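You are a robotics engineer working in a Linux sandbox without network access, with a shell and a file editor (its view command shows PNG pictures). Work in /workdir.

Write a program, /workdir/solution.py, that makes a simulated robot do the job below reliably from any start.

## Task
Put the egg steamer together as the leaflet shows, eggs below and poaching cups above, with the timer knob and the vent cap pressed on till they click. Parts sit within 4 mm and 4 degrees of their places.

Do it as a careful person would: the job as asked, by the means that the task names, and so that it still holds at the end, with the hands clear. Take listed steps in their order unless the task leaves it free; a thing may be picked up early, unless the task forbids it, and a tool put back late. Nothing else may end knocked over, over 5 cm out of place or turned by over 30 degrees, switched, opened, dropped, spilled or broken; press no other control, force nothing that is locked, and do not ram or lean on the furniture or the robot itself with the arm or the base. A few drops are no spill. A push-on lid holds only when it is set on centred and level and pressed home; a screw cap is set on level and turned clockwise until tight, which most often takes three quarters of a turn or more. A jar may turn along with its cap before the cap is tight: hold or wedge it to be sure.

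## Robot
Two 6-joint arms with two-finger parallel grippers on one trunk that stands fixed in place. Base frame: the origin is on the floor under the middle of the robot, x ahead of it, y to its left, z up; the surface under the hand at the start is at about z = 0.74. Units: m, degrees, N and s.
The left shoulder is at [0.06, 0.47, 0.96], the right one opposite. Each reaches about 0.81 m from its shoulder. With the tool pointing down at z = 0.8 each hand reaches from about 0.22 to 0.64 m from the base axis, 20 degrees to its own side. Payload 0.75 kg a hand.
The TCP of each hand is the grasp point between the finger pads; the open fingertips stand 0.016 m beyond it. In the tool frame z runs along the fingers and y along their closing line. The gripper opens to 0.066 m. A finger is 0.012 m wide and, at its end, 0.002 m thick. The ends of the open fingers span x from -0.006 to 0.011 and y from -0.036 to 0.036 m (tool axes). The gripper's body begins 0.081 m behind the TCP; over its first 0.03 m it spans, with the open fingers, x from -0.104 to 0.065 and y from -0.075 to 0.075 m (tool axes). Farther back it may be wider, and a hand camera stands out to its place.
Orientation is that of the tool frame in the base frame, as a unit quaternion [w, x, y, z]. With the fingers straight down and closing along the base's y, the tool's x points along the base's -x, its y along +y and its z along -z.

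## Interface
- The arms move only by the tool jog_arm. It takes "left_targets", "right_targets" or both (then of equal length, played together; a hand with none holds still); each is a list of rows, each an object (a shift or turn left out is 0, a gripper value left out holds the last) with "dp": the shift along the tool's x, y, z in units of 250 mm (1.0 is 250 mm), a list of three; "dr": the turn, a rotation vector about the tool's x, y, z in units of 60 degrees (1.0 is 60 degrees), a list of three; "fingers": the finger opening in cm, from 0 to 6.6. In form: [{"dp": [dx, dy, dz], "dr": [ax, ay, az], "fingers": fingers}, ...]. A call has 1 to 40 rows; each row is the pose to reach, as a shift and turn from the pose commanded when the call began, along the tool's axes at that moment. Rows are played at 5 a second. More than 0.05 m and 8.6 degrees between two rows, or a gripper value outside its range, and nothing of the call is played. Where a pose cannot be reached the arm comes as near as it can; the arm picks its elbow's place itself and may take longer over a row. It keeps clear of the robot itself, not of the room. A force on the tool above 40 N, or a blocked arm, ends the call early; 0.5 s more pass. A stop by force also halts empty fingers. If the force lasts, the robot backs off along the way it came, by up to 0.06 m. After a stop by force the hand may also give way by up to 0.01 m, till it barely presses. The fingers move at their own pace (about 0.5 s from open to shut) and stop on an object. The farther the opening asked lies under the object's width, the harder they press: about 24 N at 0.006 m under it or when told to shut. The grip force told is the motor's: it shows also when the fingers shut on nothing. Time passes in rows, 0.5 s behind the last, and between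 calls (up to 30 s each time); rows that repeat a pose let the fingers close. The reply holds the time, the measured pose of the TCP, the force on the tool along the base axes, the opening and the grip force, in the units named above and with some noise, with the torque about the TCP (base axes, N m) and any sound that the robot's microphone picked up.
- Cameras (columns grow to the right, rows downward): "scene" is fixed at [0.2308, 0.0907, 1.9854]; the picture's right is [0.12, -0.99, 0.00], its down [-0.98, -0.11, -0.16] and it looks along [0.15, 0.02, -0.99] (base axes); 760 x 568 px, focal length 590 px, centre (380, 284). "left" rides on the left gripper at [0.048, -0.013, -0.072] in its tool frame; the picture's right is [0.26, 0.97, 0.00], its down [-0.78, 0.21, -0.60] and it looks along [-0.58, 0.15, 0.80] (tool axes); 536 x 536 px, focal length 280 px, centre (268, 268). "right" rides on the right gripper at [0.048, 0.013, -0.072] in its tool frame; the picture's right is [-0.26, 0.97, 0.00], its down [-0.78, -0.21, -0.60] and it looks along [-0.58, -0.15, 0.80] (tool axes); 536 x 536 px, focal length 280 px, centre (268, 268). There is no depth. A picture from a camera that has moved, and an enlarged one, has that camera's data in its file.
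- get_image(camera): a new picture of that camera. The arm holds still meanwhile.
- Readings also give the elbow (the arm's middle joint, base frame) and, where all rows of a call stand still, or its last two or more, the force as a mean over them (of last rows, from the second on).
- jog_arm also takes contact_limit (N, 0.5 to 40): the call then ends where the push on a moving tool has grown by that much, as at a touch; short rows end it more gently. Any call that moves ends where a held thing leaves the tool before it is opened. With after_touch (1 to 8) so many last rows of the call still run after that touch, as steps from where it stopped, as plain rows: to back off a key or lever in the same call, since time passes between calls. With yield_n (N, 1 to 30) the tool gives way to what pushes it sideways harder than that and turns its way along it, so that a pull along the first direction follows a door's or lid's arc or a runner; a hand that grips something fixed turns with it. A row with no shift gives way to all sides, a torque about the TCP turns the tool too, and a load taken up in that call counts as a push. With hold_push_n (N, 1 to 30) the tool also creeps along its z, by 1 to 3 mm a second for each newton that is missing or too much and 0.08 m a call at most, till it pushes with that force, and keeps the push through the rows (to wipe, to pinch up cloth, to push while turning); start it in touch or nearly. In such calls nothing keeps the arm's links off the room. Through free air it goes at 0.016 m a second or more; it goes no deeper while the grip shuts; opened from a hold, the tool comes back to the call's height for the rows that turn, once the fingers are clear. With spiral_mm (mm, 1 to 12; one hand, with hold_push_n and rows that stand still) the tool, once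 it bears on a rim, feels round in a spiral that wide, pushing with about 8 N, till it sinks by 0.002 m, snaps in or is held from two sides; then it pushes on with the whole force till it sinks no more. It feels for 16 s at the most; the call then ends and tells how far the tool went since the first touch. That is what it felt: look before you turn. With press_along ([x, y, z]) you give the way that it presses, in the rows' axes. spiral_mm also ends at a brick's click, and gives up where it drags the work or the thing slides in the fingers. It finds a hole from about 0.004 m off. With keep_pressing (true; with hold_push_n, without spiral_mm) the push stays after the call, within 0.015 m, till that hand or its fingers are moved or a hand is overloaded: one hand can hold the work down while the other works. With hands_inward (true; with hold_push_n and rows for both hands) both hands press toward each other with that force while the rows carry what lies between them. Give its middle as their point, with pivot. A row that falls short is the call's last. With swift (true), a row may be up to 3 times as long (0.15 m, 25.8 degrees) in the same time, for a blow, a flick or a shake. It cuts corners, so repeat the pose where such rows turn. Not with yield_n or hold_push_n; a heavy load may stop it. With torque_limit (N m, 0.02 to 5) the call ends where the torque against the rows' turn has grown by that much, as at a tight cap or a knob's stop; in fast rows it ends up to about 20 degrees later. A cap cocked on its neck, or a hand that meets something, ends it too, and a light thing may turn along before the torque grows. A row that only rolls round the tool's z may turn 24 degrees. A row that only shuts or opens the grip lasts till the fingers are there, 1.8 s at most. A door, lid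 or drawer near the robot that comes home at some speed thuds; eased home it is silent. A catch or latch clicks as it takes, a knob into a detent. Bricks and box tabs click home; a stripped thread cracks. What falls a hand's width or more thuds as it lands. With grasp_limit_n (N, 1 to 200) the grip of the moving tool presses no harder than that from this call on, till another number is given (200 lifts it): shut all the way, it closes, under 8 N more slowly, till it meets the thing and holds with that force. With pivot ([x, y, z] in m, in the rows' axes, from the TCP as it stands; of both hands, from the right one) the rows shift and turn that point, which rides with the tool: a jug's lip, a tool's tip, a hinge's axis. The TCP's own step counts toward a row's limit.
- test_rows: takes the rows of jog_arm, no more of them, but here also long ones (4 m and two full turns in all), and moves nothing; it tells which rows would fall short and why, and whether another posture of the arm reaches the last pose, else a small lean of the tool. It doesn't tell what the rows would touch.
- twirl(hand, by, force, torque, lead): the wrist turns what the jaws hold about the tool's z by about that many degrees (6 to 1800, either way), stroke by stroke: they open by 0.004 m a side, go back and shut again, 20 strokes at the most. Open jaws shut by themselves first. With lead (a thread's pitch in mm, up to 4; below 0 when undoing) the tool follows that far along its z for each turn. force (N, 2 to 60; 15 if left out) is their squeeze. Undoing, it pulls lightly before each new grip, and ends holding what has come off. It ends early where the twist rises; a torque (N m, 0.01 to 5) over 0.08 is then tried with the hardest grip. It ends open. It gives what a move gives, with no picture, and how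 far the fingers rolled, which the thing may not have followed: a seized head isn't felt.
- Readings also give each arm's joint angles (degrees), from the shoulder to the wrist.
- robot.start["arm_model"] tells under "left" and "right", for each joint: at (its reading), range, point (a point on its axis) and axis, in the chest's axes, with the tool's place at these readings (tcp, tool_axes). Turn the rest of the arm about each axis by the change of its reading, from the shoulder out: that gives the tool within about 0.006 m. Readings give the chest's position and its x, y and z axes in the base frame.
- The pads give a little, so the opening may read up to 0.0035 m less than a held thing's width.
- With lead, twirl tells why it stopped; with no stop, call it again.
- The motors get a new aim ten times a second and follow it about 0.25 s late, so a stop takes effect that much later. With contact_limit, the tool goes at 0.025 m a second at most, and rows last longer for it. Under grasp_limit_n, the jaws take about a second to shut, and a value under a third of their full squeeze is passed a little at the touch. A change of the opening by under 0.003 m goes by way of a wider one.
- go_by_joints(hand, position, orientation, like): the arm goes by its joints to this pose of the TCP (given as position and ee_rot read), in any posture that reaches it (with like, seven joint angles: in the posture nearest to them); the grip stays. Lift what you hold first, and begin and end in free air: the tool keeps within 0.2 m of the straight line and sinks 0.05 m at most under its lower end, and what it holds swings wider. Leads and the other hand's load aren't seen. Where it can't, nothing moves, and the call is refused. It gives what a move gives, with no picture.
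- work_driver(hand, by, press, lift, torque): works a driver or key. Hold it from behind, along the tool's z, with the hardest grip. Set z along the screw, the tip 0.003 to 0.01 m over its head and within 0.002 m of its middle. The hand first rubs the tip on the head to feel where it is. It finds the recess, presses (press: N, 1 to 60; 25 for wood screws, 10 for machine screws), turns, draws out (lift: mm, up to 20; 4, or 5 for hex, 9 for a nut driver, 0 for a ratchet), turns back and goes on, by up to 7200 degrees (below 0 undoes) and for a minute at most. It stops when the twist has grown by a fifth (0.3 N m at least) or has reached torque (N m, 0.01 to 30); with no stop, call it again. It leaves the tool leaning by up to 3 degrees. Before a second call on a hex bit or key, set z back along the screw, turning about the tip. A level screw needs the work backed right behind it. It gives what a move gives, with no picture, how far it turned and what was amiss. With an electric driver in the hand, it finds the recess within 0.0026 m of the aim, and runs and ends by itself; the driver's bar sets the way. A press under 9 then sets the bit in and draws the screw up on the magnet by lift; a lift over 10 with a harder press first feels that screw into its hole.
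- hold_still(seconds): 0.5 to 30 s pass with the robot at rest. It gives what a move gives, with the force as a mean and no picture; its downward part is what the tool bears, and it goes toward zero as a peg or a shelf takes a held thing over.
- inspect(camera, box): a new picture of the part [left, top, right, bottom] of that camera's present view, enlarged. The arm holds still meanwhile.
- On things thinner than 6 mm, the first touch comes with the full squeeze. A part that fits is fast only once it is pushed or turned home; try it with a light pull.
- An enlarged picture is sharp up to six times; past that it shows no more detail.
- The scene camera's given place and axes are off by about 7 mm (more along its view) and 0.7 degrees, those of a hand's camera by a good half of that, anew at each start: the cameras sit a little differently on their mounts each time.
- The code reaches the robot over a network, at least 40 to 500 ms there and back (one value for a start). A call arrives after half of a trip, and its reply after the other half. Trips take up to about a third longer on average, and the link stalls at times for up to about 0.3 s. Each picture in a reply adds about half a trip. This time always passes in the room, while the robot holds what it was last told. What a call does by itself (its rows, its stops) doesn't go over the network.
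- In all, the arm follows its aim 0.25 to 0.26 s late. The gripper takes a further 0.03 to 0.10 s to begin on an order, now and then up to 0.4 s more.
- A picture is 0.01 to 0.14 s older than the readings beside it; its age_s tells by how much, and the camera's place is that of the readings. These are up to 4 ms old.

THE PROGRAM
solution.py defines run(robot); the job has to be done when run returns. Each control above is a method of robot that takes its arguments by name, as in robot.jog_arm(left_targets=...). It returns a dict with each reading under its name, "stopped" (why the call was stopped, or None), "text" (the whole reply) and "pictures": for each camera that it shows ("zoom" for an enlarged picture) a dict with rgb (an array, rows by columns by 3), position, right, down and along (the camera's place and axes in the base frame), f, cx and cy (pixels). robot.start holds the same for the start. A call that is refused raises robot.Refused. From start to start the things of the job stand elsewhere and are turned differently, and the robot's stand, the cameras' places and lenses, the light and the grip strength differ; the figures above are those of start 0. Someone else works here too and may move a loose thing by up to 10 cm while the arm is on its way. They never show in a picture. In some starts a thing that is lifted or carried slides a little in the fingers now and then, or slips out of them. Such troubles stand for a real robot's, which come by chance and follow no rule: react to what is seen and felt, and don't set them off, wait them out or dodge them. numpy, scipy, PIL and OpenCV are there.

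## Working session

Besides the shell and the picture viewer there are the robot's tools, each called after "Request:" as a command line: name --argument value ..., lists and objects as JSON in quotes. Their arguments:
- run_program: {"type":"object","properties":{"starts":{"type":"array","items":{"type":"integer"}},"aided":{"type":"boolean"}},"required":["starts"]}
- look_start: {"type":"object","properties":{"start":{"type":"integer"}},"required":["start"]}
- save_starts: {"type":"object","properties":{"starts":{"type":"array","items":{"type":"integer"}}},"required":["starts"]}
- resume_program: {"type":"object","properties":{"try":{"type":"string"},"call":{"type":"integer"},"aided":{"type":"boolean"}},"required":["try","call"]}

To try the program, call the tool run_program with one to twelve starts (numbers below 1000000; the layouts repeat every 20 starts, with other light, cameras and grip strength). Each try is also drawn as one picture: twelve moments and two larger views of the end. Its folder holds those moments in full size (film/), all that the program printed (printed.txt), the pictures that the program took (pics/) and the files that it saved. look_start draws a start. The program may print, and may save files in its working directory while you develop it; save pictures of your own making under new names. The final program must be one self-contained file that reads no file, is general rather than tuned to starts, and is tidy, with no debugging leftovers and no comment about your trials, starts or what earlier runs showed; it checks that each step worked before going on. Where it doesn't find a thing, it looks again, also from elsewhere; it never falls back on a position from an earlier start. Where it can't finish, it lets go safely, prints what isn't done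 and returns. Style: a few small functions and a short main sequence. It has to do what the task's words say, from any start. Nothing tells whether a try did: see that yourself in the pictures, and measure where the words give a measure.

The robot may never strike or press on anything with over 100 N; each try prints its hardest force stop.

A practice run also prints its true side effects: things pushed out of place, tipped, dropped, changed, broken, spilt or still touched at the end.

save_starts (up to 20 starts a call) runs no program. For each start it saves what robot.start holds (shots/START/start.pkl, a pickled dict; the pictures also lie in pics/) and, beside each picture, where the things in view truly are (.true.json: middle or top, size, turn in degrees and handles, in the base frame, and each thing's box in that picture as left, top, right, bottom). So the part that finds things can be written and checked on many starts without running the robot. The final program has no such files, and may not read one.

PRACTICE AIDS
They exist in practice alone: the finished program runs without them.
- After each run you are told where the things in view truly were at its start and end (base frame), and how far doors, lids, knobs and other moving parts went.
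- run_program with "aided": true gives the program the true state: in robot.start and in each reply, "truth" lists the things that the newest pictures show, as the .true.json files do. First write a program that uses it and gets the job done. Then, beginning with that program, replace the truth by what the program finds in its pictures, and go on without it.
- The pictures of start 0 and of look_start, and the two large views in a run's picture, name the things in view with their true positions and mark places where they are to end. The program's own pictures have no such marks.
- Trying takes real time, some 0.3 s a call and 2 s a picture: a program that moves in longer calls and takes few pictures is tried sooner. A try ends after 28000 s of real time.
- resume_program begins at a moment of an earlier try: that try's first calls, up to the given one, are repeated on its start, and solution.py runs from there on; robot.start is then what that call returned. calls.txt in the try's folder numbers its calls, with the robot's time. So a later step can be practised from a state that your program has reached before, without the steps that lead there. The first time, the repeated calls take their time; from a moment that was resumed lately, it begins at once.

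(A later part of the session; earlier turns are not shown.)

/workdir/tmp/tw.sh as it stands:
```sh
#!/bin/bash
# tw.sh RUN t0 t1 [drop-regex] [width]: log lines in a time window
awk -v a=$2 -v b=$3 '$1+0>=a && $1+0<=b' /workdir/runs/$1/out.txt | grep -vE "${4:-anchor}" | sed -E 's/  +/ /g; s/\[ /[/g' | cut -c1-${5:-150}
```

Request:
run_program --starts '[80,82,83,86,91,92,93,94,95,97,98,99]'

```text
start 80: the program ran to its end; ended at 1873 s after 974 calls; force stops 0; side effects: none; picture: runs/025_start80/film.png
truly, at the start (base frame, m): steamer base middle [0.621, 0.115, 0.772], turned -94.0 degrees; egg rack middle [0.356, 0.384, 0.781], turned -88.0 degrees; brown egg middle [0.474, 0.18, 0.767], turned -81.0 degrees; brown egg middle [0.422, 0.189, 0.781], turned -90.0 degrees; brown egg middle [0.507, 0.098, 0.76], turned 64.0 degrees; brown egg middle [0.559, -0.09, 0.76], turned 134.0 degrees; brown egg middle [0.481, -0.13, 0.76], turned 13.0 degrees; steam ring middle [0.606, 0.51, 0.78], turned 96.0 degrees; poaching tier middle [0.394, -0.291, 0.778], turned -84.0 degrees; poaching cup middle [0.339, 0.269, 0.765], turned -2.0 degrees; poaching cup middle [0.354, 0.177, 0.765], turned -90.0 degrees; poaching cup middle [0.354, 0.099, 0.765], turned -90.0 degrees; poaching cup middle [0.304, 0.028, 0.76], turned 140.0 degrees; domed lid middle [0.618, -0.376, 0.796], turned -102.0 degrees; water beaker middle [0.505, -0.038, 0.758], turned -70.0 degrees; vent cap middle [0.586, -0.129, 0.748], turned 77.0 degrees
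truly, at the end (base frame, m): steamer base middle [0.621, 0.115, 0.772], turned -94.0 degrees; egg rack middle [0.625, 0.15, 0.811], turned -167.0 degrees; brown egg middle [0.675, 0.146, 0.815], turned 86.0 degrees; brown egg middle [0.636, 0.101, 0.815], turned 74.0 degrees; brown egg middle [0.582, 0.125, 0.815], turned 48.0 degrees; brown egg middle [0.587, 0.183, 0.814], turned -117.0 degrees; brown egg middle [0.644, 0.196, 0.815], turned 94.0 degrees; steam ring middle [0.624, 0.15, 0.828], turned 110.0 degrees; poaching tier middle [0.624, 0.151, 0.879], turned -95.0 degrees; poaching cup middle [0.574, 0.155, 0.877], turned -62.0 degrees; poaching cup middle [0.629, 0.201, 0.877], turned -139.0 degrees; poaching cup middle [0.673, 0.147, 0.877], turned -131.0 degrees; poaching cup middle [0.619, 0.103, 0.877], turned -35.0 degrees; domed lid middle [0.624, 0.15, 0.908], turned -35.0 degrees; water beaker middle [0.646, 0.02, 0.792], turned -38.0 degrees; vent cap middle [0.624, 0.15, 0.955], turned 33.0 degrees
The steamer is assembled.

start 82: the program ran to its end; ended at 2159 s after 898 calls; force stops 0; side effects: none; picture: runs/025_start82/film.png
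truly, at the start (base frame, m): steamer base middle [0.53, -0.005, 0.772], turned -90.0 degrees; egg rack middle [0.338, 0.428, 0.781], turned -23.0 degrees; brown egg middle [0.424, 0.187, 0.766], turned 116.0 degrees; brown egg middle [0.298, -0.029, 0.778], turned 157.0 degrees; brown egg middle [0.327, -0.185, 0.778], turned -169.0 degrees; brown egg middle [0.433, 0.283, 0.778], turned 170.0 degrees; brown egg middle [0.405, -0.235, 0.76], turned -180.0 degrees; steam ring middle [0.557, 0.458, 0.78], turned -99.0 degrees; poaching tier middle [0.356, -0.361, 0.778], turned -90.0 degrees; poaching cup middle [0.611, 0.305, 0.765], turned -39.0 degrees; poaching cup middle [0.328, 0.253, 0.765], turned -142.0 degrees; poaching cup middle [0.304, 0.049, 0.765], turned -90.0 degrees; poaching cup middle [0.552, 0.179, 0.755], turned -25.0 degrees; domed lid middle [0.558, -0.407, 0.796], turned 96.0 degrees; water beaker middle [0.273, -0.113, 0.78], turned 35.0 degrees; vent cap middle [0.578, -0.172, 0.748], turned -162.0 degrees
truly, at the end (base frame, m): steamer base middle [0.53, -0.005, 0.772], turned -90.0 degrees; egg rack middle [0.53, 0.032, 0.811], turned 55.0 degrees; brown egg middle [0.58, 0.033, 0.814], turned -76.0 degrees; brown egg middle [0.546, -0.015, 0.814], turned 68.0 degrees; brown egg middle [0.49, 0.002, 0.814], turned -175.0 degrees; brown egg middle [0.545, 0.08, 0.815], turned 7.0 degrees; brown egg middle [0.489, 0.061, 0.815], turned -137.0 degrees; steam ring middle [0.53, 0.031, 0.828], turned 162.0 degrees; poaching tier middle [0.53, 0.031, 0.879], turned 90.0 degrees; poaching cup middle [0.531, 0.081, 0.877], turned -58.0 degrees; poaching cup middle [0.58, 0.031, 0.877], turned 55.0 degrees; poaching cup middle [0.53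, -0.018, 0.877], turned -80.0 degrees; poaching cup middle [0.481, 0.032, 0.877], turned -14.0 degrees; domed lid middle [0.53, 0.031, 0.908], turned -120.0 degrees; water beaker middle [0.564, -0.098, 0.792], turned -173.0 degrees; vent cap middle [0.53, 0.031, 0.955], turned 132.0 degrees
The steamer is assembled.

start 83: the program ran to its end; ended at 1651 s after 773 calls; force stops 0; side effects: none; picture: runs/025_start83/film.png
truly, at the start (base frame, m): steamer base middle [0.58, 0.095, 0.772], turned -90.0 degrees; egg rack middle [0.394, 0.533, 0.781], turned -89.0 degrees; brown egg middle [0.609, 0.286, 0.76], turned 92.0 degrees; brown egg middle [0.494, 0.31, 0.76], turned 167.0 degrees; brown egg middle [0.422, 0.173, 0.781], turned -90.0 degrees; brown egg middle [0.422, 0.107, 0.781], turned -90.0 degrees; brown egg middle [0.394, -0.044, 0.77], turned 177.0 degrees; steam ring middle [0.638, 0.485, 0.78], turned 172.0 degrees; poaching tier middle [0.417, -0.23, 0.778], turned -90.0 degrees; poaching cup middle [0.573, 0.253, 0.755], turned -90.0 degrees; poaching cup middle [0.364, 0.403, 0.765], turned 34.0 degrees; poaching cup middle [0.449, -0.098, 0.765], turned 16.0 degrees; poaching cup middle [0.308, 0.002, 0.761], turned 92.0 degrees; domed lid middle [0.613, -0.23, 0.796], turned -90.0 degrees; water beaker middle [0.302, 0.158, 0.77], turned -166.0 degrees; vent cap middle [0.58, -0.075, 0.748], turned 142.0 degrees
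truly, at the end (base frame, m): steamer base middle [0.58, 0.095, 0.772], turned -90.0 degrees; egg rack middle [0.581, 0.13, 0.811], turned -90.0 degrees; brown egg middle [0.541, 0.159, 0.815], turned -74.0 degrees; brown egg middle [0.597, 0.177, 0.815], turned -81.0 degrees; brown egg middle [0.597, 0.082, 0.815], turned -145.0 degrees; brown egg middle [0.632, 0.13, 0.815], turned -1.0 degrees; brown egg middle [0.541, 0.1, 0.815], turned -75.0 degrees; steam ring middle [0.58, 0.131, 0.828], turned 110.0 degrees; poaching tier middle [0.581, 0.132, 0.879], turned -90.0 degrees; poaching cup middle [0.582, 0.182, 0.877], turned 144.0 degrees; poaching cup middle [0.532, 0.133, 0.877], turned 61.0 degrees; poaching cup middle [0.631, 0.132, 0.877], turned 70.0 degrees; poaching cup middle [0.582, 0.082, 0.877], turned -155.0 degrees; domed lid middle [0.581, 0.132, 0.908], turned -54.0 degrees; water beaker middle [0.614, 0.003, 0.792], turned 131.0 degrees; vent cap middle [0.581, 0.132, 0.955], turned 151.0 degrees
The steamer is assembled.

start 86: the program ran to its end; ended at 4941 s after 2224 calls; force stops 0; side effects: none; picture: runs/025_start86/film.png
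truly, at the start (base frame, m): steamer base middle [0.606, -0.142, 0.772], turned -176.0 degrees; egg rack middle [0.416, 0.252, 0.781], turned -18.0 degrees; brown egg middle [0.683, 0.055, 0.768], turned -149.0 degrees; brown egg middle [0.582, -0.329, 0.76], turned 166.0 degrees; brown egg middle [0.37, -0.311, 0.77], turned 61.0 degrees; brown egg middle [0.422, -0.143, 0.781], turned -90.0 degrees; brown egg middle [0.486, -0.284, 0.76], turned -142.0 degrees; steam ring middle [0.639, 0.247, 0.78], turned 9.0 degrees; poaching tier middle [0.393, -0.573, 0.778], turned -75.0 degrees; poaching cup middle [0.312, 0.096, 0.762], turned -92.0 degrees; poaching cup middle [0.499, 0.064, 0.755], turned 43.0 degrees; poaching cup middle [0.342, -0.047, 0.765], turned 39.0 degrees; poaching cup middle [0.302, -0.165, 0.76], turned -167.0 degrees; domed lid middle [0.623, -0.51, 0.796], turned -88.0 degrees; water beaker middle [0.336, -0.242, 0.78], turned -157.0 degrees; vent cap middle [0.662, -0.363, 0.748], turned -109.0 degrees
truly, at the end (base frame, m): steamer base middle [0.606, -0.142, 0.772], turned -176.0 degrees; egg rack middle [0.639, -0.137, 0.811], turned -30.0 degrees; brown egg middle [0.644, -0.187, 0.815], turned -92.0 degrees; brown egg middle [0.594, -0.158, 0.815], turned 50.0 degrees; brown egg middle [0.688, -0.148, 0.814], turned -151.0 degrees; brown egg middle [0.606, -0.1, 0.814], turned 64.0 degrees; steam ring middle [0.64, -0.139, 0.828], turned -7.0 degrees; poaching tier middle [0.641, -0.139, 0.879], turned 94.0 degrees; poaching cup middle [0.645, -0.189, 0.877], turned -122.0 degrees; poaching cup middle [0.592, -0.143, 0.877], turned 38.0 degrees; poaching cup middle [0.637, -0.09, 0.877], turned 70.0 degrees; poaching cup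 middle [0.691, -0.134, 0.877], turned 23.0 degrees; domed lid middle [0.64, -0.139, 0.908], turned 17.0 degrees; water beaker middle [0.516, -0.183, 0.792], turned -171.0 degrees; vent cap middle [0.64, -0.139, 0.955], turned -23.0 degrees; timer knob middle [0.511, -0.119, 0.784], turned -25.0 degrees
The steamer is assembled.

start 91: the program ran to its end; ended at 2015 s after 868 calls; force stops 0; side effects: none; picture: runs/025_start91/film.png
truly, at the start (base frame, m): steamer base middle [0.575, -0.053, 0.772], turned -87.0 degrees; egg rack middle [0.369, 0.335, 0.781], turned 10.0 degrees; brown egg middle [0.659, 0.263, 0.77], turned 178.0 degrees; brown egg middle [0.506, 0.112, 0.76], turned -119.0 degrees; brown egg middle [0.643, 0.196, 0.76], turned 111.0 degrees; brown egg middle [0.565, 0.162, 0.76], turned -165.0 degrees; brown egg middle [0.422, -0.109, 0.781], turned -90.0 degrees; steam ring middle [0.608, 0.418, 0.78], turned 79.0 degrees; poaching tier middle [0.415, -0.415, 0.778], turned -92.0 degrees; poaching cup middle [0.305, 0.152, 0.76], turned 14.0 degrees; poaching cup middle [0.327, 0.077, 0.765], turned -20.0 degrees; poaching cup middle [0.305, -0.034, 0.76], turned -32.0 degrees; poaching cup middle [0.433, -0.242, 0.765], turned 159.0 degrees; domed lid middle [0.617, -0.454, 0.796], turned -174.0 degrees; water beaker middle [0.328, -0.16, 0.78], turned -101.0 degrees; vent cap middle [0.688, -0.247, 0.748], turned -33.0 degrees
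truly, at the end (base frame, m): steamer base middle [0.575, -0.053, 0.772], turned -87.0 degrees; egg rack middle [0.571, -0.019, 0.811], turned -158.0 degrees; brown egg middle [0.583, 0.03, 0.815], turned 32.0 degrees; brown egg middle [0.59, -0.065, 0.815], turned 112.0 degrees; brown egg middle [0.529, 0.007, 0.814], turned 162.0 degrees; brown egg middle [0.533, -0.052, 0.815], turned -174.0 degrees; brown egg middle [0.621, -0.015, 0.814], turned -180.0 degrees; steam ring middle [0.573, -0.019, 0.828], turned -22.0 degrees; poaching tier middle [0.572, -0.018, 0.879], turned 93.0 degrees; poaching cup middle [0.569, 0.032, 0.877], turned 151.0 degrees; poaching cup middle [0.575, -0.068, 0.877], turned -43.0 degrees; poaching cup middle [0.622, -0.015, 0.877], turned 171.0 degrees; poaching cup middle [0.523, -0.02, 0.877], turned -108.0 degrees; domed lid middle [0.572, -0.017, 0.908], turned -63.0 degrees; water beaker middle [0.615, -0.144, 0.792], turned -61.0 degrees; vent cap middle [0.572, -0.017, 0.955], turned -58.0 degrees
The steamer is assembled.

start 92: the program ran to its end; ended at 1886 s after 1003 calls; force stops 1, the hardest at 40 N; side effects: none; picture: runs/025_start92/film.png
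truly, at the start (base frame, m): steamer base middle [0.62, 0.119, 0.772], turned -91.0 degrees; egg rack middle [0.362, 0.403, 0.778], turned 165.0 degrees; brown egg middle [0.703, 0.26, 0.76], turned 83.0 degrees; brown egg middle [0.422, 0.189, 0.781], turned -90.0 degrees; brown egg middle [0.422, 0.123, 0.781], turned -90.0 degrees; brown egg middle [0.348, -0.057, 0.778], turned 53.0 degrees; brown egg middle [0.526, -0.129, 0.76], turned -155.0 degrees; steam ring middle [0.616, 0.513, 0.78], turned -155.0 degrees; poaching tier middle [0.417, -0.28, 0.778], turned -90.0 degrees; poaching cup middle [0.302, 0.197, 0.763], turned 53.0 degrees; poaching cup middle [0.603, 0.288, 0.755], turned -9.0 degrees; poaching cup middle [0.354, 0.116, 0.765], turned 124.0 degrees; poaching cup middle [0.451, -0.081, 0.765], turned 179.0 degrees; domed lid middle [0.613, -0.28, 0.796], turned -90.0 degrees; water beaker middle [0.426, -0.142, 0.78], turned -159.0 degrees; vent cap middle [0.316, -0.148, 0.754], turned 176.0 degrees
truly, at the end (base frame, m): steamer base middle [0.62, 0.119, 0.772], turned -91.0 degrees; egg rack middle [0.622, 0.154, 0.811], turned -19.0 degrees; brown egg middle [0.583, 0.184, 0.814], turned 110.0 degrees; brown egg middle [0.637, 0.106, 0.815], turned 53.0 degrees; brown egg middle [0.639, 0.201, 0.814], turned -68.0 degrees; brown egg middle [0.672, 0.153, 0.814], turned 157.0 degrees; brown egg middle [0.581, 0.125, 0.814], turned 30.0 degrees; steam ring middle [0.619, 0.155, 0.828], turned 132.0 degrees; poaching tier middle [0.619, 0.155, 0.879], turned 0.0 degrees; poaching cup middle [0.57, 0.156, 0.877], turned -110.0 degrees; poaching cup middle [0.67, 0.155, 0.877], turned 79.0 degrees; poaching cup middle [0.62, 0.105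, 0.877], turned -27.0 degrees; poaching cup middle [0.62, 0.206, 0.877], turned 170.0 degrees; domed lid middle [0.619, 0.154, 0.908], turned -20.0 degrees; water beaker middle [0.654, 0.026, 0.792], turned -150.0 degrees; vent cap middle [0.619, 0.154, 0.955], turned -1.0 degrees
The steamer is assembled.

start 93: the program ran to its end; ended at 1720 s after 911 calls; force stops 0; side effects: none; picture: runs/025_start93/film.png
truly, at the start (base frame, m): steamer base middle [0.58, 0.095, 0.772], turned -90.0 degrees; egg rack middle [0.398, 0.552, 0.781], turned -18.0 degrees; brown egg middle [0.691, 0.333, 0.768], turned -7.0 degrees; brown egg middle [0.397, 0.417, 0.778], turned -136.0 degrees; brown egg middle [0.606, 0.268, 0.768], turned 31.0 degrees; brown egg middle [0.407, 0.116, 0.781], turned -91.0 degrees; brown egg middle [0.399, -0.067, 0.778], turned -165.0 degrees; steam ring middle [0.611, 0.54, 0.78], turned -111.0 degrees; poaching tier middle [0.389, -0.283, 0.778], turned 3.0 degrees; poaching cup middle [0.282, 0.342, 0.761], turned -108.0 degrees; poaching cup middle [0.516, 0.295, 0.755], turned 76.0 degrees; poaching cup middle [0.34, 0.16, 0.765], turned -91.0 degrees; poaching cup middle [0.338, 0.082, 0.765], turned -91.0 degrees; domed lid middle [0.62, -0.23, 0.796], turned -90.0 degrees; water beaker middle [0.494, -0.133, 0.78], turned 89.0 degrees; vent cap middle [0.353, -0.154, 0.758], turned -50.0 degrees
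truly, at the end (base frame, m): steamer base middle [0.58, 0.095, 0.772], turned -90.0 degrees; egg rack middle [0.579, 0.132, 0.811], turned -18.0 degrees; brown egg middle [0.629, 0.132, 0.814], turned -32.0 degrees; brown egg middle [0.538, 0.103, 0.815], turned -91.0 degrees; brown egg middle [0.595, 0.085, 0.814], turned 139.0 degrees; brown egg middle [0.594, 0.179, 0.815], turned -47.0 degrees; brown egg middle [0.538, 0.161, 0.814], turned 59.0 degrees; steam ring middle [0.58, 0.13, 0.828], turned -115.0 degrees; poaching tier middle [0.579, 0.131, 0.879], turned 89.0 degrees; poaching cup middle [0.529, 0.133, 0.877], turned 46.0 degrees; poaching cup middle [0.629, 0.13, 0.877], turned 165.0 degrees; poaching cup middle [0.582, 0.18, 0.877], turned -119.0 degrees; poaching cup middle [0.579, 0.08, 0.877], turned 34.0 degrees; domed lid middle [0.579, 0.13, 0.908], turned -46.0 degrees; water beaker middle [0.614, 0.002, 0.792], turned 170.0 degrees; vent cap middle [0.579, 0.13, 0.955], turned -70.0 degrees
The steamer is assembled.

start 94: the program ran to its end; ended at 2116 s after 901 calls; force stops 0; side effects: none; picture: runs/025_start94/film.png
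truly, at the start (base frame, m): steamer base middle [0.594, -0.096, 0.772], turned 77.0 degrees; egg rack middle [0.406, 0.313, 0.781], turned -171.0 degrees; brown egg middle [0.587, 0.248, 0.778], turned -47.0 degrees; brown egg middle [0.412, 0.099, 0.781], turned -88.0 degrees; brown egg middle [0.414, 0.033, 0.781], turned -88.0 degrees; brown egg middle [0.417, -0.033, 0.781], turned -88.0 degrees; brown egg middle [0.624, 0.13, 0.768], turned -34.0 degrees; steam ring middle [0.608, 0.394, 0.78], turned 11.0 degrees; poaching tier middle [0.428, -0.376, 0.778], turned -89.0 degrees; poaching cup middle [0.341, 0.162, 0.765], turned -88.0 degrees; poaching cup middle [0.344, 0.084, 0.765], turned -88.0 degrees; poaching cup middle [0.304, -0.002, 0.762], turned 14.0 degrees; poaching cup middle [0.334, -0.117, 0.765], turned -83.0 degrees; domed lid middle [0.624, -0.373, 0.796], turned -89.0 degrees; water beaker middle [0.511, 0.154, 0.77], turned -112.0 degrees; vent cap middle [0.398, -0.22, 0.758], turned -58.0 degrees
truly, at the end (base frame, m): steamer base middle [0.594, -0.096, 0.772], turned 77.0 degrees; egg rack middle [0.585, -0.13, 0.811], turned 5.0 degrees; brown egg middle [0.559, -0.173, 0.814], turned -26.0 degrees; brown egg middle [0.631, -0.11, 0.814], turned -98.0 degrees; brown egg middle [0.58, -0.08, 0.814], turned -90.0 degrees; brown egg middle [0.618, -0.167, 0.814], turned -116.0 degrees; brown egg middle [0.536, -0.119, 0.815], turned -68.0 degrees; steam ring middle [0.586, -0.13, 0.828], turned -75.0 degrees; poaching tier middle [0.587, -0.13, 0.879], turned -13.0 degrees; poaching cup middle [0.575, -0.178, 0.877], turned -110.0 degrees; poaching cup middle [0.598, -0.081, 0.877], turned -73.0 degrees; poaching cup middle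 [0.635, -0.14, 0.877], turned -161.0 degrees; poaching cup middle [0.538, -0.118, 0.877], turned -89.0 degrees; domed lid middle [0.587, -0.13, 0.908], turned -67.0 degrees; water beaker middle [0.582, 0.002, 0.792], turned 154.0 degrees; vent cap middle [0.587, -0.13, 0.955], turned 67.0 degrees
The steamer is assembled.

start 95: the program ran to its end; ended at 1701 s after 898 calls; force stops 0; side effects: none; picture: runs/025_start95/film.png
truly, at the start (base frame, m): steamer base middle [0.629, -0.093, 0.772], turned 96.0 degrees; egg rack middle [0.385, 0.29, 0.781], turned -34.0 degrees; brown egg middle [0.435, 0.044, 0.781], turned -93.0 degrees; brown egg middle [0.359, -0.065, 0.778], turned -95.0 degrees; brown egg middle [0.429, -0.088, 0.781], turned -93.0 degrees; brown egg middle [0.518, -0.194, 0.76], turned -44.0 degrees; brown egg middle [0.336, -0.161, 0.778], turned 156.0 degrees; steam ring middle [0.62, 0.299, 0.78], turned 117.0 degrees; poaching tier middle [0.417, -0.48, 0.778], turned -90.0 degrees; poaching cup middle [0.41, 0.137, 0.765], turned -174.0 degrees; poaching cup middle [0.352, 0.007, 0.765], turned -169.0 degrees; poaching cup middle [0.305, 0.117, 0.76], turned 112.0 degrees; poaching cup middle [0.32, -0.312, 0.765], turned -56.0 degrees; domed lid middle [0.613, -0.48, 0.796], turned -90.0 degrees; water beaker middle [0.533, -0.346, 0.77], turned 80.0 degrees; vent cap middle [0.607, -0.269, 0.748], turned 134.0 degrees
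truly, at the end (base frame, m): steamer base middle [0.629, -0.093, 0.772], turned 96.0 degrees; egg rack middle [0.633, -0.127, 0.811], turned 24.0 degrees; brown egg middle [0.613, -0.081, 0.814], turned 163.0 degrees; brown egg middle [0.676, -0.152, 0.814], turned -161.0 degrees; brown egg middle [0.583, -0.132, 0.815], turned -93.0 degrees; brown egg middle [0.622, -0.176, 0.814], turned 135.0 degrees; steam ring middle [0.632, -0.128, 0.828], turned 151.0 degrees; poaching tier middle [0.632, -0.128, 0.879], turned -175.0 degrees; poaching cup middle [0.583, -0.133, 0.877], turned -143.0 degrees; poaching cup middle [0.627, -0.08, 0.877], turned 44.0 degrees; poaching cup middle [0.636, -0.178, 0.877], turned -4.0 degrees; poaching cup middle [0.681, -0.125, 0.877], turned 113.0 degrees; domed lid middle [0.632, -0.128, 0.908], turned -111.0 degrees; water beaker middle [0.586, -0.004, 0.792], turned -148.0 degrees; vent cap middle [0.632, -0.128, 0.956], turned 85.0 degrees; timer knob middle [0.65, 0.002, 0.784], turned 30.0 degrees
The steamer is assembled.

start 97: the program ran to its end; ended at 3140 s after 1945 calls; force stops 0; side effects: none; picture: runs/025_start97/film.png
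truly, at the start (base frame, m): steamer base middle [0.58, -0.055, 0.772], turned -90.0 degrees; egg rack middle [0.379, 0.372, 0.781], turned 109.0 degrees; brown egg middle [0.472, 0.122, 0.767], turned -140.0 degrees; brown egg middle [0.375, 0.063, 0.774], turned -131.0 degrees; brown egg middle [0.532, -0.26, 0.761], turned -40.0 degrees; brown egg middle [0.463, -0.264, 0.764], turned 104.0 degrees; brown egg middle [0.527, 0.148, 0.76], turned -88.0 degrees; steam ring middle [0.615, 0.299, 0.78], turned -162.0 degrees; poaching tier middle [0.386, -0.391, 0.778], turned -3.0 degrees; poaching cup middle [0.455, 0.211, 0.763], turned 151.0 degrees; poaching cup middle [0.304, 0.176, 0.76], turned 121.0 degrees; poaching cup middle [0.354, -0.001, 0.765], turned -90.0 degrees; poaching cup middle [0.354, -0.079, 0.765], turned -90.0 degrees; domed lid middle [0.613, -0.38, 0.796], turned -90.0 degrees; water beaker middle [0.339, -0.225, 0.78], turned -57.0 degrees; vent cap middle [0.619, -0.234, 0.748], turned 100.0 degrees
truly, at the end (base frame, m): steamer base middle [0.58, -0.055, 0.772], turned -90.0 degrees; egg rack middle [0.579, -0.021, 0.811], turned -162.0 degrees; brown egg middle [0.595, 0.027, 0.815], turned -1.0 degrees; brown egg middle [0.629, -0.021, 0.815], turned -145.0 degrees; brown egg middle [0.532, -0.26, 0.761], turned -40.0 degrees; brown egg middle [0.463, -0.264, 0.763], turned 104.0 degrees; brown egg middle [0.594, -0.069, 0.814], turned 38.0 degrees; steam ring middle [0.615, 0.299, 0.78], turned -162.0 degrees; poaching tier middle [0.386, -0.391, 0.778], turned -3.0 degrees; poaching cup middle [0.455, 0.211, 0.763], turned 150.0 degrees; poaching cup middle [0.303, 0.176, 0.76], turned 121.0 degrees; poaching cup middle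 [0.353, -0.003, 0.765], turned -90.0 degrees; poaching cup middle [0.353, -0.079, 0.765], turned -90.0 degrees; domed lid middle [0.613, -0.38, 0.796], turned -90.0 degrees; water beaker middle [0.614, -0.148, 0.792], turned -141.0 degrees; vent cap middle [0.619, -0.234, 0.748], turned 100.0 degrees
Not done: egg, ring, tier, cup, lid, cap.

start 98: the program ran to its end; ended at 1582 s after 754 calls; force stops 0; side effects: none; picture: runs/025_start98/film.png
truly, at the start (base frame, m): steamer base middle [0.58, 0.045, 0.772], turned -90.0 degrees; egg rack middle [0.403, 0.454, 0.781], turned 56.0 degrees; brown egg middle [0.548, 0.33, 0.778], turned 98.0 degrees; brown egg middle [0.682, 0.29, 0.76], turned 39.0 degrees; brown egg middle [0.61, 0.258, 0.768], turned 174.0 degrees; brown egg middle [0.492, -0.086, 0.76], turned -19.0 degrees; brown egg middle [0.487, 0.206, 0.76], turned -174.0 degrees; steam ring middle [0.625, 0.483, 0.78], turned -168.0 degrees; poaching tier middle [0.417, -0.28, 0.778], turned -90.0 degrees; poaching cup middle [0.31, 0.283, 0.762], turned 99.0 degrees; poaching cup middle [0.354, 0.177, 0.765], turned -90.0 degrees; poaching cup middle [0.344, -0.13, 0.765], turned 128.0 degrees; poaching cup middle [0.335, 0.027, 0.765], turned 92.0 degrees; domed lid middle [0.613, -0.28, 0.796], turned -90.0 degrees; water beaker middle [0.301, 0.103, 0.77], turned 56.0 degrees; vent cap middle [0.625, -0.154, 0.748], turned 54.0 degrees
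truly, at the end (base frame, m): steamer base middle [0.58, 0.045, 0.772], turned -90.0 degrees; egg rack middle [0.58, 0.08, 0.811], turned -91.0 degrees; brown egg middle [0.595, 0.033, 0.815], turned -2.0 degrees; brown egg middle [0.596, 0.128, 0.814], turned -158.0 degrees; brown egg middle [0.63, 0.08, 0.814], turned 129.0 degrees; brown egg middle [0.54, 0.11, 0.814], turned -113.0 degrees; brown egg middle [0.54, 0.051, 0.815], turned -163.0 degrees; steam ring middle [0.581, 0.08, 0.828], turned -157.0 degrees; poaching tier middle [0.58, 0.08, 0.879], turned 180.0 degrees; poaching cup middle [0.63, 0.08, 0.877], turned -88.0 degrees; poaching cup middle [0.531, 0.08, 0.877], turned -118.0 degrees; poaching cup middle [0.58, 0.03, 0.877], turned 1.0 degrees; poaching cup middle [0.581, 0.13, 0.877], turned 106.0 degrees; domed lid middle [0.579, 0.081, 0.908], turned -136.0 degrees; water beaker middle [0.613, -0.048, 0.792], turned -17.0 degrees; vent cap middle [0.579, 0.081, 0.955], turned -173.0 degrees
The steamer is assembled.

start 99: the program ran to its end; ended at 2253 s after 1014 calls; force stops 0; side effects: none; picture: runs/025_start99/film.png
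truly, at the start (base frame, m): steamer base middle [0.57, -0.161, 0.772], turned -89.0 degrees; egg rack middle [0.412, 0.274, 0.781], turned 35.0 degrees; brown egg middle [0.54, 0.063, 0.76], turned -94.0 degrees; brown egg middle [0.35, -0.006, 0.778], turned -84.0 degrees; brown egg middle [0.653, 0.089, 0.76], turned -164.0 degrees; brown egg middle [0.423, -0.278, 0.778], turned -171.0 degrees; brown egg middle [0.413, -0.217, 0.781], turned -90.0 degrees; steam ring middle [0.621, 0.243, 0.78], turned -88.0 degrees; poaching tier middle [0.417, -0.48, 0.778], turned -90.0 degrees; poaching cup middle [0.323, 0.073, 0.765], turned -54.0 degrees; poaching cup middle [0.476, 0.044, 0.755], turned 10.0 degrees; poaching cup middle [0.346, -0.109, 0.765], turned -90.0 degrees; poaching cup middle [0.346, -0.187, 0.765], turned -90.0 degrees; domed lid middle [0.613, -0.48, 0.796], turned -90.0 degrees; water beaker middle [0.331, -0.257, 0.78], turned 14.0 degrees; vent cap middle [0.711, -0.277, 0.748], turned -157.0 degrees
truly, at the end (base frame, m): steamer base middle [0.57, -0.161, 0.772], turned -89.0 degrees; egg rack middle [0.568, -0.125, 0.811], turned 55.0 degrees; brown egg middle [0.583, -0.077, 0.814], turned 15.0 degrees; brown egg middle [0.527, -0.096, 0.815], turned -99.0 degrees; brown egg middle [0.528, -0.155, 0.815], turned 16.0 degrees; brown egg middle [0.584, -0.172, 0.814], turned -147.0 degrees; steam ring middle [0.57, -0.125, 0.828], turned -50.0 degrees; poaching tier middle [0.57, -0.125, 0.879], turned 1.0 degrees; poaching cup middle [0.619, -0.123, 0.877], turned -89.0 degrees; poaching cup middle [0.519, -0.126, 0.877], turned 30.0 degrees; poaching cup middle [0.569, -0.075, 0.877], turned -7.0 degrees; poaching cup middle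 [0.57, -0.175, 0.877], turned -90.0 degrees; domed lid middle [0.569, -0.124, 0.908], turned -53.0 degrees; water beaker middle [0.606, -0.253, 0.792], turned 16.0 degrees; vent cap middle [0.569, -0.124, 0.955], turned -138.0 degrees; timer knob middle [0.542, -0.254, 0.784], turned 79.0 degrees
The steamer is assembled.
```

```bash
cd /workdir; cat tmp/lg.sh; tmp/lg.sh 025_start97 'PICK|PLACE|PRINT|CHECK|SLIDE|STEP' 130 | head -150
```

```text
#!/bin/bash
grep -v "joints allow a turn about the tool's z of: \[[-0-9., ]*\]\"\] None" /workdir/runs/$1/out.txt | grep -E "${2:-PICK|PLACE|CHECK|PRINT|TEXT|Error|File|END}" | sed -E "s/\"(left|right) joints allow[^\"]*\",? ?//; s/  +/ /g; s/\[ /[/g" | cut -c1-${3:-170}
 647.6 PICK knob right [449. -143. 758.] tilt 1 lean 2 call 565 cpu 383
 710.1 PLACE knob seat [553. -125. 774.] tilt 0 lean 3 call 572
 747.6 CHECK knob True [0.9]
 795.4 CHECK knob True [1.]
 795.4 STEP knob pics 575
 795.4 PICK beaker right [345. -216. 772.] tilt 1 lean 19 call 676 cpu 447
 855.6 PRINT Setback: the beaker is not where it was
 870.9 PICK beaker right [343. -203. 780.] tilt 0 lean 18 call 711 cpu 471
 917.9 PLACE beaker seat [617. -124. 761.] tilt 0 lean 18 call 718
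 945.6 CHECK beaker True [0.6]
 945.6 STEP beaker pics 659
 945.6 PICK rack left [378. 392. 769.] tilt 0 lean 40 call 780 cpu 508
1009.6 PLACE rack seat [582. 3. 780.] tilt 0 lean 40 call 787
1043.6 CHECK rack True [0.2]
1043.6 STEP rack rack [0. 0.] 0.2 pics 716
1043.6 PICK egg right [375. 85. 774.] tilt 57 lean 13 call 852 cpu 629
1144.3 PLACE egg seat [632. 3. 786.] tilt 0 lean 54 call 859
1184.5 CHECK egg False [3.8]
1184.5 PICK egg right [630. 5. 815.] tilt 3 lean 54 call 927 cpu 740
1291.7 PLACE egg seat [631. 4. 786.] tilt 0 lean 54 call 934
1325.0 CHECK egg False [8.8]
1325.0 PICK egg right [629. 4. 814.] tilt 7 lean 46 call 1001 cpu 858
1438.6 PLACE egg rest [406. -68. 781.] tilt 95 lean 50 call 1009
1477.3 PICK egg right [426. -85. 780.] tilt 91 lean 37 call 1054 cpu 970
1548.0 PLACE egg seat [629. 4. 786.] tilt 0 lean 54 call 1061
1592.9 CHECK egg False [11.4]
1592.9 PICK egg right [629. 3. 814.] tilt 9 lean 43 call 1133 cpu 1084
1702.1 PLACE egg rest [426. -59. 781.] tilt 95 lean 50 call 1140
1737.5 PICK egg right [426. -86. 779.] tilt 96 lean 42 call 1181 cpu 1206
1812.4 PLACE egg seat [629. 3. 786.] tilt 0 lean 54 call 1188
1866.2 CHECK egg False [14.8]
1866.2 PICK egg right [629. 1. 814.] tilt 11 lean 44 call 1265 cpu 1317
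1974.9 PLACE egg seat [629. 1. 786.] tilt 0 lean 44 call 1273
2026.9 CHECK egg False [4.8]
2026.9 PICK egg right [629. 1. 815.] tilt 4 lean 54 call 1351 cpu 1417
2126.0 PLACE egg seat [630. 0. 786.] tilt 0 lean 54 call 1357
2153.3 CHECK egg False [4.6]
2153.3 PICK egg right [630. 1. 814.] tilt 4 lean 45 call 1422 cpu 1511
2256.9 PLACE egg seat [630. 0. 786.] tilt 0 lean 45 call 1429
2300.6 CHECK egg True [2.2]
2300.6 PICK egg left [472. 146. 767.] tilt 29 lean 7 call 1477 cpu 1605
2378.7 PLACE egg seat [596. 49. 786.] tilt 0 lean 36 call 1486
2422.8 CHECK egg False [4.1 1. ]
2422.8 PICK egg right [630. 1. 814.] tilt 2 lean 45 call 1552 cpu 1708
2516.8 PLACE egg seat [630. 1. 786.] tilt 0 lean 45 call 1559
2549.1 CHECK egg True [0.9 0.4]
2549.1 PICK egg left [527. 171. 761.] tilt 89 lean 38 call 1599 cpu 1805
2617.2 PLACE egg rest [421. 111. 752.] tilt 0 lean 51 call 1605
2657.0 CHECK egg True [0.7 0.7]
2657.0 PICK egg right [422. 111. 780.] tilt 2 lean 32 call 1648 cpu 1901
2729.6 PLACE egg seat [596. -46. 786.] tilt 0 lean 30 call 1655
2762.9 CHECK egg True [0.5 0.8 1.9]
2762.9 PRINT Setback: there is no way to move the egg
2953.2 CHECK egg True [0.9 0.8 2.2]
2953.2 PRINT Setback: there is no way to move the egg
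3105.1 CHECK egg True [0.8 0.9 2.7]
3105.1 PRINT Setback: there is no way to move the egg
3139.5 PRINT Not done: egg, ring, tier, cup, lid, cap.
```

View /workdir/runs/025_start97/film.png

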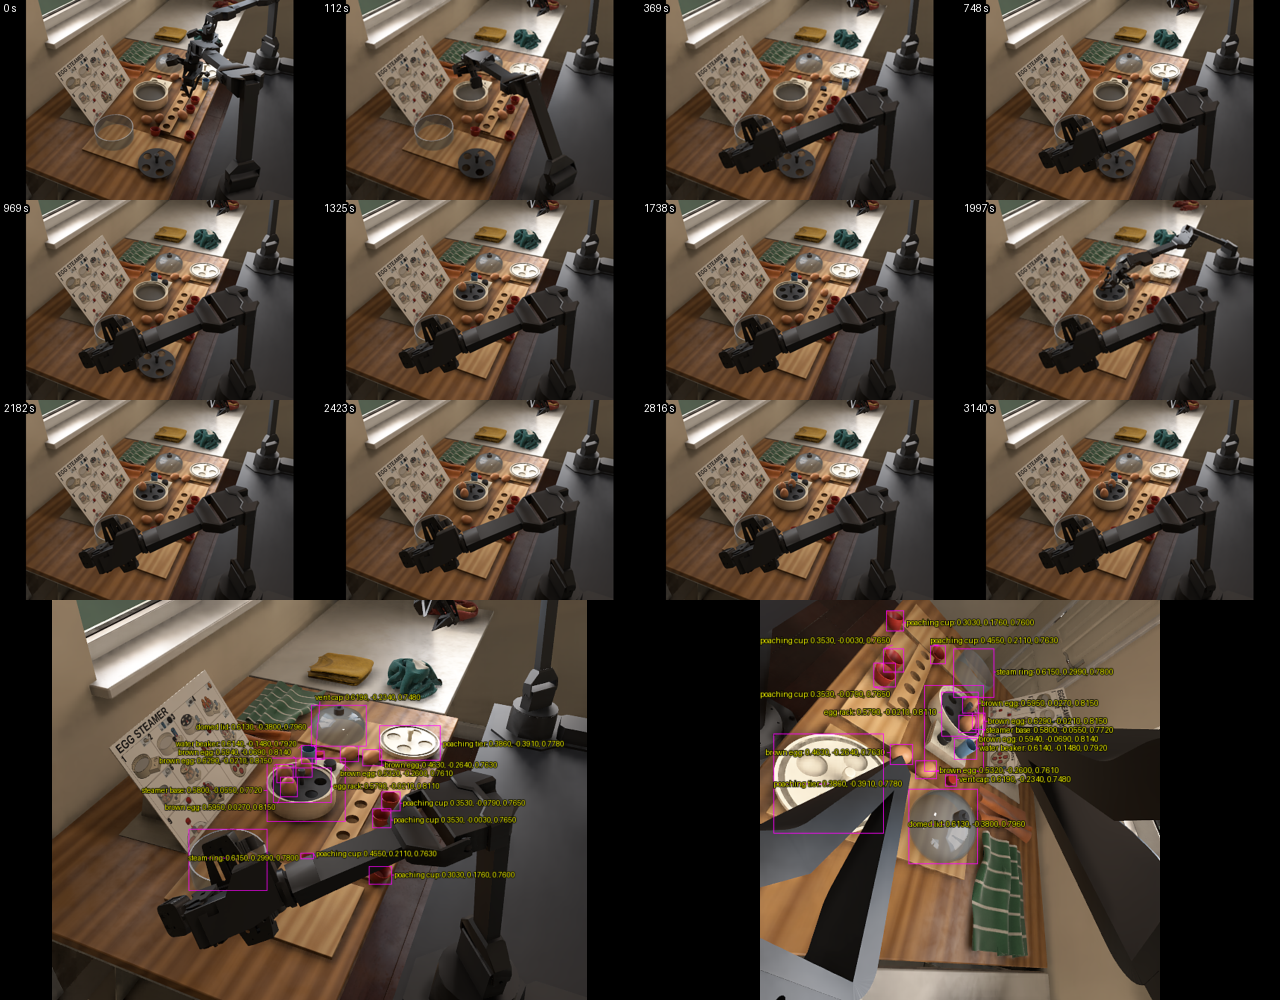

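```bash
cd /workdir; tmp/tw.sh 025_start97 2760 3140 'anchor|misfit|refit' 170 | head -50; cat tmp/runlog.py; tmp/lg.sh 025_start97 'identify egg' | head -8
```

```text
2762.9 identify cup [654.8 -456.8 773.9] 0.07 [5. 17. 2.] [1321, 1322, 1323] d424
2762.9 identify cup [572.4 -156.4 769.3] 0.09 [11. 17. 4.] [1324, 1325, 1326] d425
2762.9 identify cup [529. -27.2 806.3] 0.10 [14. 8. 5.] [1327, 1328, 1329] d426
2762.9 identify cup [535.2 50.3 819.8] 0.08 [1. 4. 18.] [1330, 1331, 1332] d427
2762.9 identify cup [418.6 104.8 781. ] 0.11 [0. 14. 7.] [1333, 1334, 1335] d428
2762.9 identify cup [266.6 -225.6 763.5] 0.15 [37. 10. 4.] [1336, 1337, 1338] d429
2762.9 CHECK egg True [0.5 0.8 1.9]
2762.9 PRINT Setback: there is no way to move the egg
2762.9 withdraw from [388.3 552.1 1068.4] F [0.6, 0.2, 0.4]
2814.3 withdraw from [406.8 -517.1 1084.1] F [0.4, 0.3, 0.0]
2816.1 identify base [581.6 3.3 790. ] 0.59 [59. 54. 64.] [1343, 1344, 1345] d433
2816.1 identify tier [391.5 -369.3 766.5] 0.79 [79. 74. 89.] [1346, 1347, 1348] d434
2816.1 identify lid [618.2 -356.7 794.1] 0.50 [53. 49. 49.] [1349, 1350, 1351] d435
2816.1 identify ring [613.7 321.8 780.5] 0.34 [38. 35. 31.] [1352, 1353, 1354] d436
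2816.1 identify cup [302.8 196.9 760.5] 0.50 [0. 48. 52.] [1355, 1356, 1357] d437
2816.1 identify cup [356.3 -57.6 765.3] 0.49 [49. 48. 49.] [1358, 1359, 1360] d438
2816.1 identify cup [655.1 -456.1 773.3] 0.09 [15. 5. 8.] [1361, 1362, 1363] d439
2816.1 identify cup [572.1 -158.2 769.2] 0.11 [11. 24. 4.] [1364, 1365, 1366] d440
2816.1 identify cup [529.3 -28. 805.6] 0.10 [15. 8. 6.] [1367, 1368, 1369] d441
2816.1 identify cup [529.4 55.6 817.2] 0.07 [5. 1. 13.] [1370, 1371, 1372] d442
2816.1 identify cup [354.1 19.4 765.3] 0.59 [0. 58. 60.] [1373, 1374, 1375] d443
2816.1 identify cup [419. 101.5 779.8] 0.12 [0. 13. 10.] [1376, 1377, 1378] d444
2816.1 identify cup [354.3 18.7 765.1] 0.52 [0. 54. 51.] [1379, 1380, 1381] d445
2816.1 identify cap [622.9 -210.5 747.5] 0.73 [77. 65. 74.] [1382, 1383, 1384] d446
2816.1 identify egg [338.6 -366.1 754.8] 0.43 [48. 15. 47.] [1385, 1386, 1387] d447
2816.1 identify egg [807.4 -53.6 757. ] 0.34 [41. 39. 22.] [1388, 1389, 1390] d448
2816.1 identify egg [422.6 127.3 788.9] 0.20 [0. 24. 15.] [1391, 1392, 1393] d449
2816.1 identify egg [338.2 -233.7 775.7] 0.17 [22. 20. 10.] [1394, 1395, 1396] d450
2816.1 identify egg [578.2 6.3 842.1] 0.21 [22. 18. 22.] [1397, 1398, 1399] d451
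2816.1 identify egg [618.4 396.1 833.6] 0.12 [15. 16. 7.] [1400, 1401, 1402] d452
2816.1 identify egg [420.6 -240.8 767.3] 0.15 [18. 19. 8.] [1403, 1404, 1405] d453
2816.1 identify egg [796.6 105.8 768.3] 0.21 [26. 0. 16.] [1406, 1407, 1408] d454
2890.2 identify cup [204.7 398.1 762.6] 0.13 [25. 7.] [1410, 1411] d455
2890.2 identify cup [410.9 626.4 747.8] 0.09 [3. 0. 11.] [1412, 1413, 1414] d456
2890.2 identify cup [307.7 595.9 816.5] 0.16 [16.] [1415] d457
2890.2 identify cup [586.9 685.6 758.3] 0.13 [32. 1. 0.] [1416, 1417, 1418] d458
2890.2 identify egg [575.2 685.2 766.7] 0.06 [9. 3. 4.] [1419, 1420, 1421] d459
2890.2 identify egg [673.1 420.3 758.9] 0.11 [10. 16. 7.] [1422, 1423, 1424] d460
2890.2 identify egg [564.9 432.1 762.7] 0.10 [7. 13. 11.] [1425, 1426, 1427] d461
2890.2 identify egg [576.8 613.4 760.4] 0.09 [14. 4. 9.] [1428, 1429, 1430] d462
2911.6 identify cup [454.2 233.3 764.6] 0.53 [58. 53. 46.] [1432, 1433, 1434] d463
2911.6 identify egg [417.5 186.7 790.7] 0.15 [9. 26. 11.] [1435, 1436, 1437] d464
2911.6 identify egg [801.1 128. 761.6] 0.19 [29. 17. 14.] [1438, 1439, 1440] d465
2911.6 identify egg [616.3 363.8 794.3] 0.09 [0. 6. 12.] [1441, 1442, 1443] d466
2911.6 identify egg [494.1 -142.9 769.8] 0.17 [14. 0. 18.] [1444, 1445, 1446] d467
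2911.6 identify egg [461.8 279.2 784.5] 0.07 [3. 9. 10.] [1447, 1448, 1449] d468
2939.6 identify egg [704.1 -572.2 778.4] 0.16 [10. 13. 24.] [1451, 1452, 1453] d469
2939.6 identify egg [719.6 -400.6 759.3] 0.13 [11. 13. 16.] [1454, 1455, 1456] d470
2939.6 identify egg [388.2 -419.2 758.3] 0.59 [82. 28. 23.] [1457, 1458, 1459] d471
2953.2 CHECK egg True [0.9 0.8 2.2]
from data import *
class Run:
    """log.pkl of a dev run: view(id) rebuilds a View, things(id) the things at that time"""
    def __init__(s,name):
        s.dir='/workdir/runs/'+name;s.L=[]
        with open(s.dir+'/log.pkl','rb') as f:
            try:
                while 1: s.L.append(pickle.load(f))
            except EOFError: pass
        s.start=s.L[0]['start'];s.V={e['id']:e for e in s.L if e['what']=='view'};s.picks=[e for e in s.L if e['what']=='pick']
        s.files=sorted(glob.glob(s.dir+'/pics/*.png'),key=lambda f:int(f.split('/')[-1].split('_')[0]))[3:]
        s.b=Bench(s)
    def state(s,e):
        e=s.V[e] if isinstance(e,int) else e;b=s.b;b.things=[]
        for k,p,seated in e['things']:
            t=Thing(k,NOWHERE if p[2,3]<-900 else p);t.seated=seated;b.things.append(t)
        b.base=of_kind(b.things,'base')[0];b.eyes.scene=e['scene'];b.tried=list(e['tried'])
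        for a,q,er,o,l in zip(b.arms,e['q'],e['errors'],e['opening'],e['load']):
            a.joints,a.errors,a.opening=q,er,o;a.load,a.grasp=(b.things[l[0]],l[1]) if l else (None,None)
        return b
    def view(s,i):
        e=s.V[i];T=e['pose']
        v=View(dict(rgb=cv2.imread(s.files[i-1])[:,:,::-1],position=T[:3,3]/1000,right=T[:3,0],down=T[:3,1],along=T[:3,2],f=e['focal'],cx=e['centre'][0]+.5,cy=e['centre'][1]+.5))
        v.camera=e['camera'];v.slack=np.eye(3)*(0.3 if v.camera=='scene' else 2);v.id=i
        for a in s.b.arms: v.blockers+=[(fingers_shape(round(a.opening)),a.tool())] if a.side==v.camera else a.bodies()
        return v
    def feed(s,ids):
        """bench whose views() returns these pictures"""
        b=s.state(ids[0]);b.views=lambda *a:[s.view(i) for i in ids];return b
def edge_offsets(v,shape,pose,others,reach=6):
    """median outward offset (mm) and mean strength of each edge"""
    out=[]
    for ed in [*shape.edges,*shape.details]:
        sh=Shape(shape.solids,[ed],cuts=shape.cuts,clear=shape.clear);rows=v.visible(sh,pose,others)
        if len(rows)<6: out.append('   -    ');continue
        n,o,w=v.match(rows,pose,reach);k=w>.3
        out.append('%5.1f/%2.0f'%(np.median(o[k])/v.scale(pose[:3,3]) if k.any() else 0,min(99,100*w.mean())))
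    return ' '.join(out)
 212.3 identify egg [579.7 260.6 775.7] 0.16 [42. 22. 8.] [140, 141, 142] d033
 212.3 identify egg [578.1 257.4 775.9] 0.17 [42. 22. 9.] [143, 144, 145] d034
 212.3 identify egg [648.2 361.3 777.4] 0.12 [14. 11. 13.] [146, 147, 148] d035
 212.3 identify egg [325. 388.3 765.9] 0.30 [34. 31. 14.] [149, 150, 151] d036
 212.3 identify egg [407.5 441.4 761.5] 0.16 [23. 0. 10.] [152, 153, 154] d037
 212.3 identify egg [343.3 442.5 761.3] 0.22 [33. 14. 8.] [155, 156, 157] d038
 212.3 identify egg [397.2 -251.6 759.3] 0.15 [16. 21. 7.] [158, 159, 160] d039
 212.3 identify egg [309.5 -276.3 766.5] 0.13 [18. 10. 9.] [161, 162, 163] d040
```

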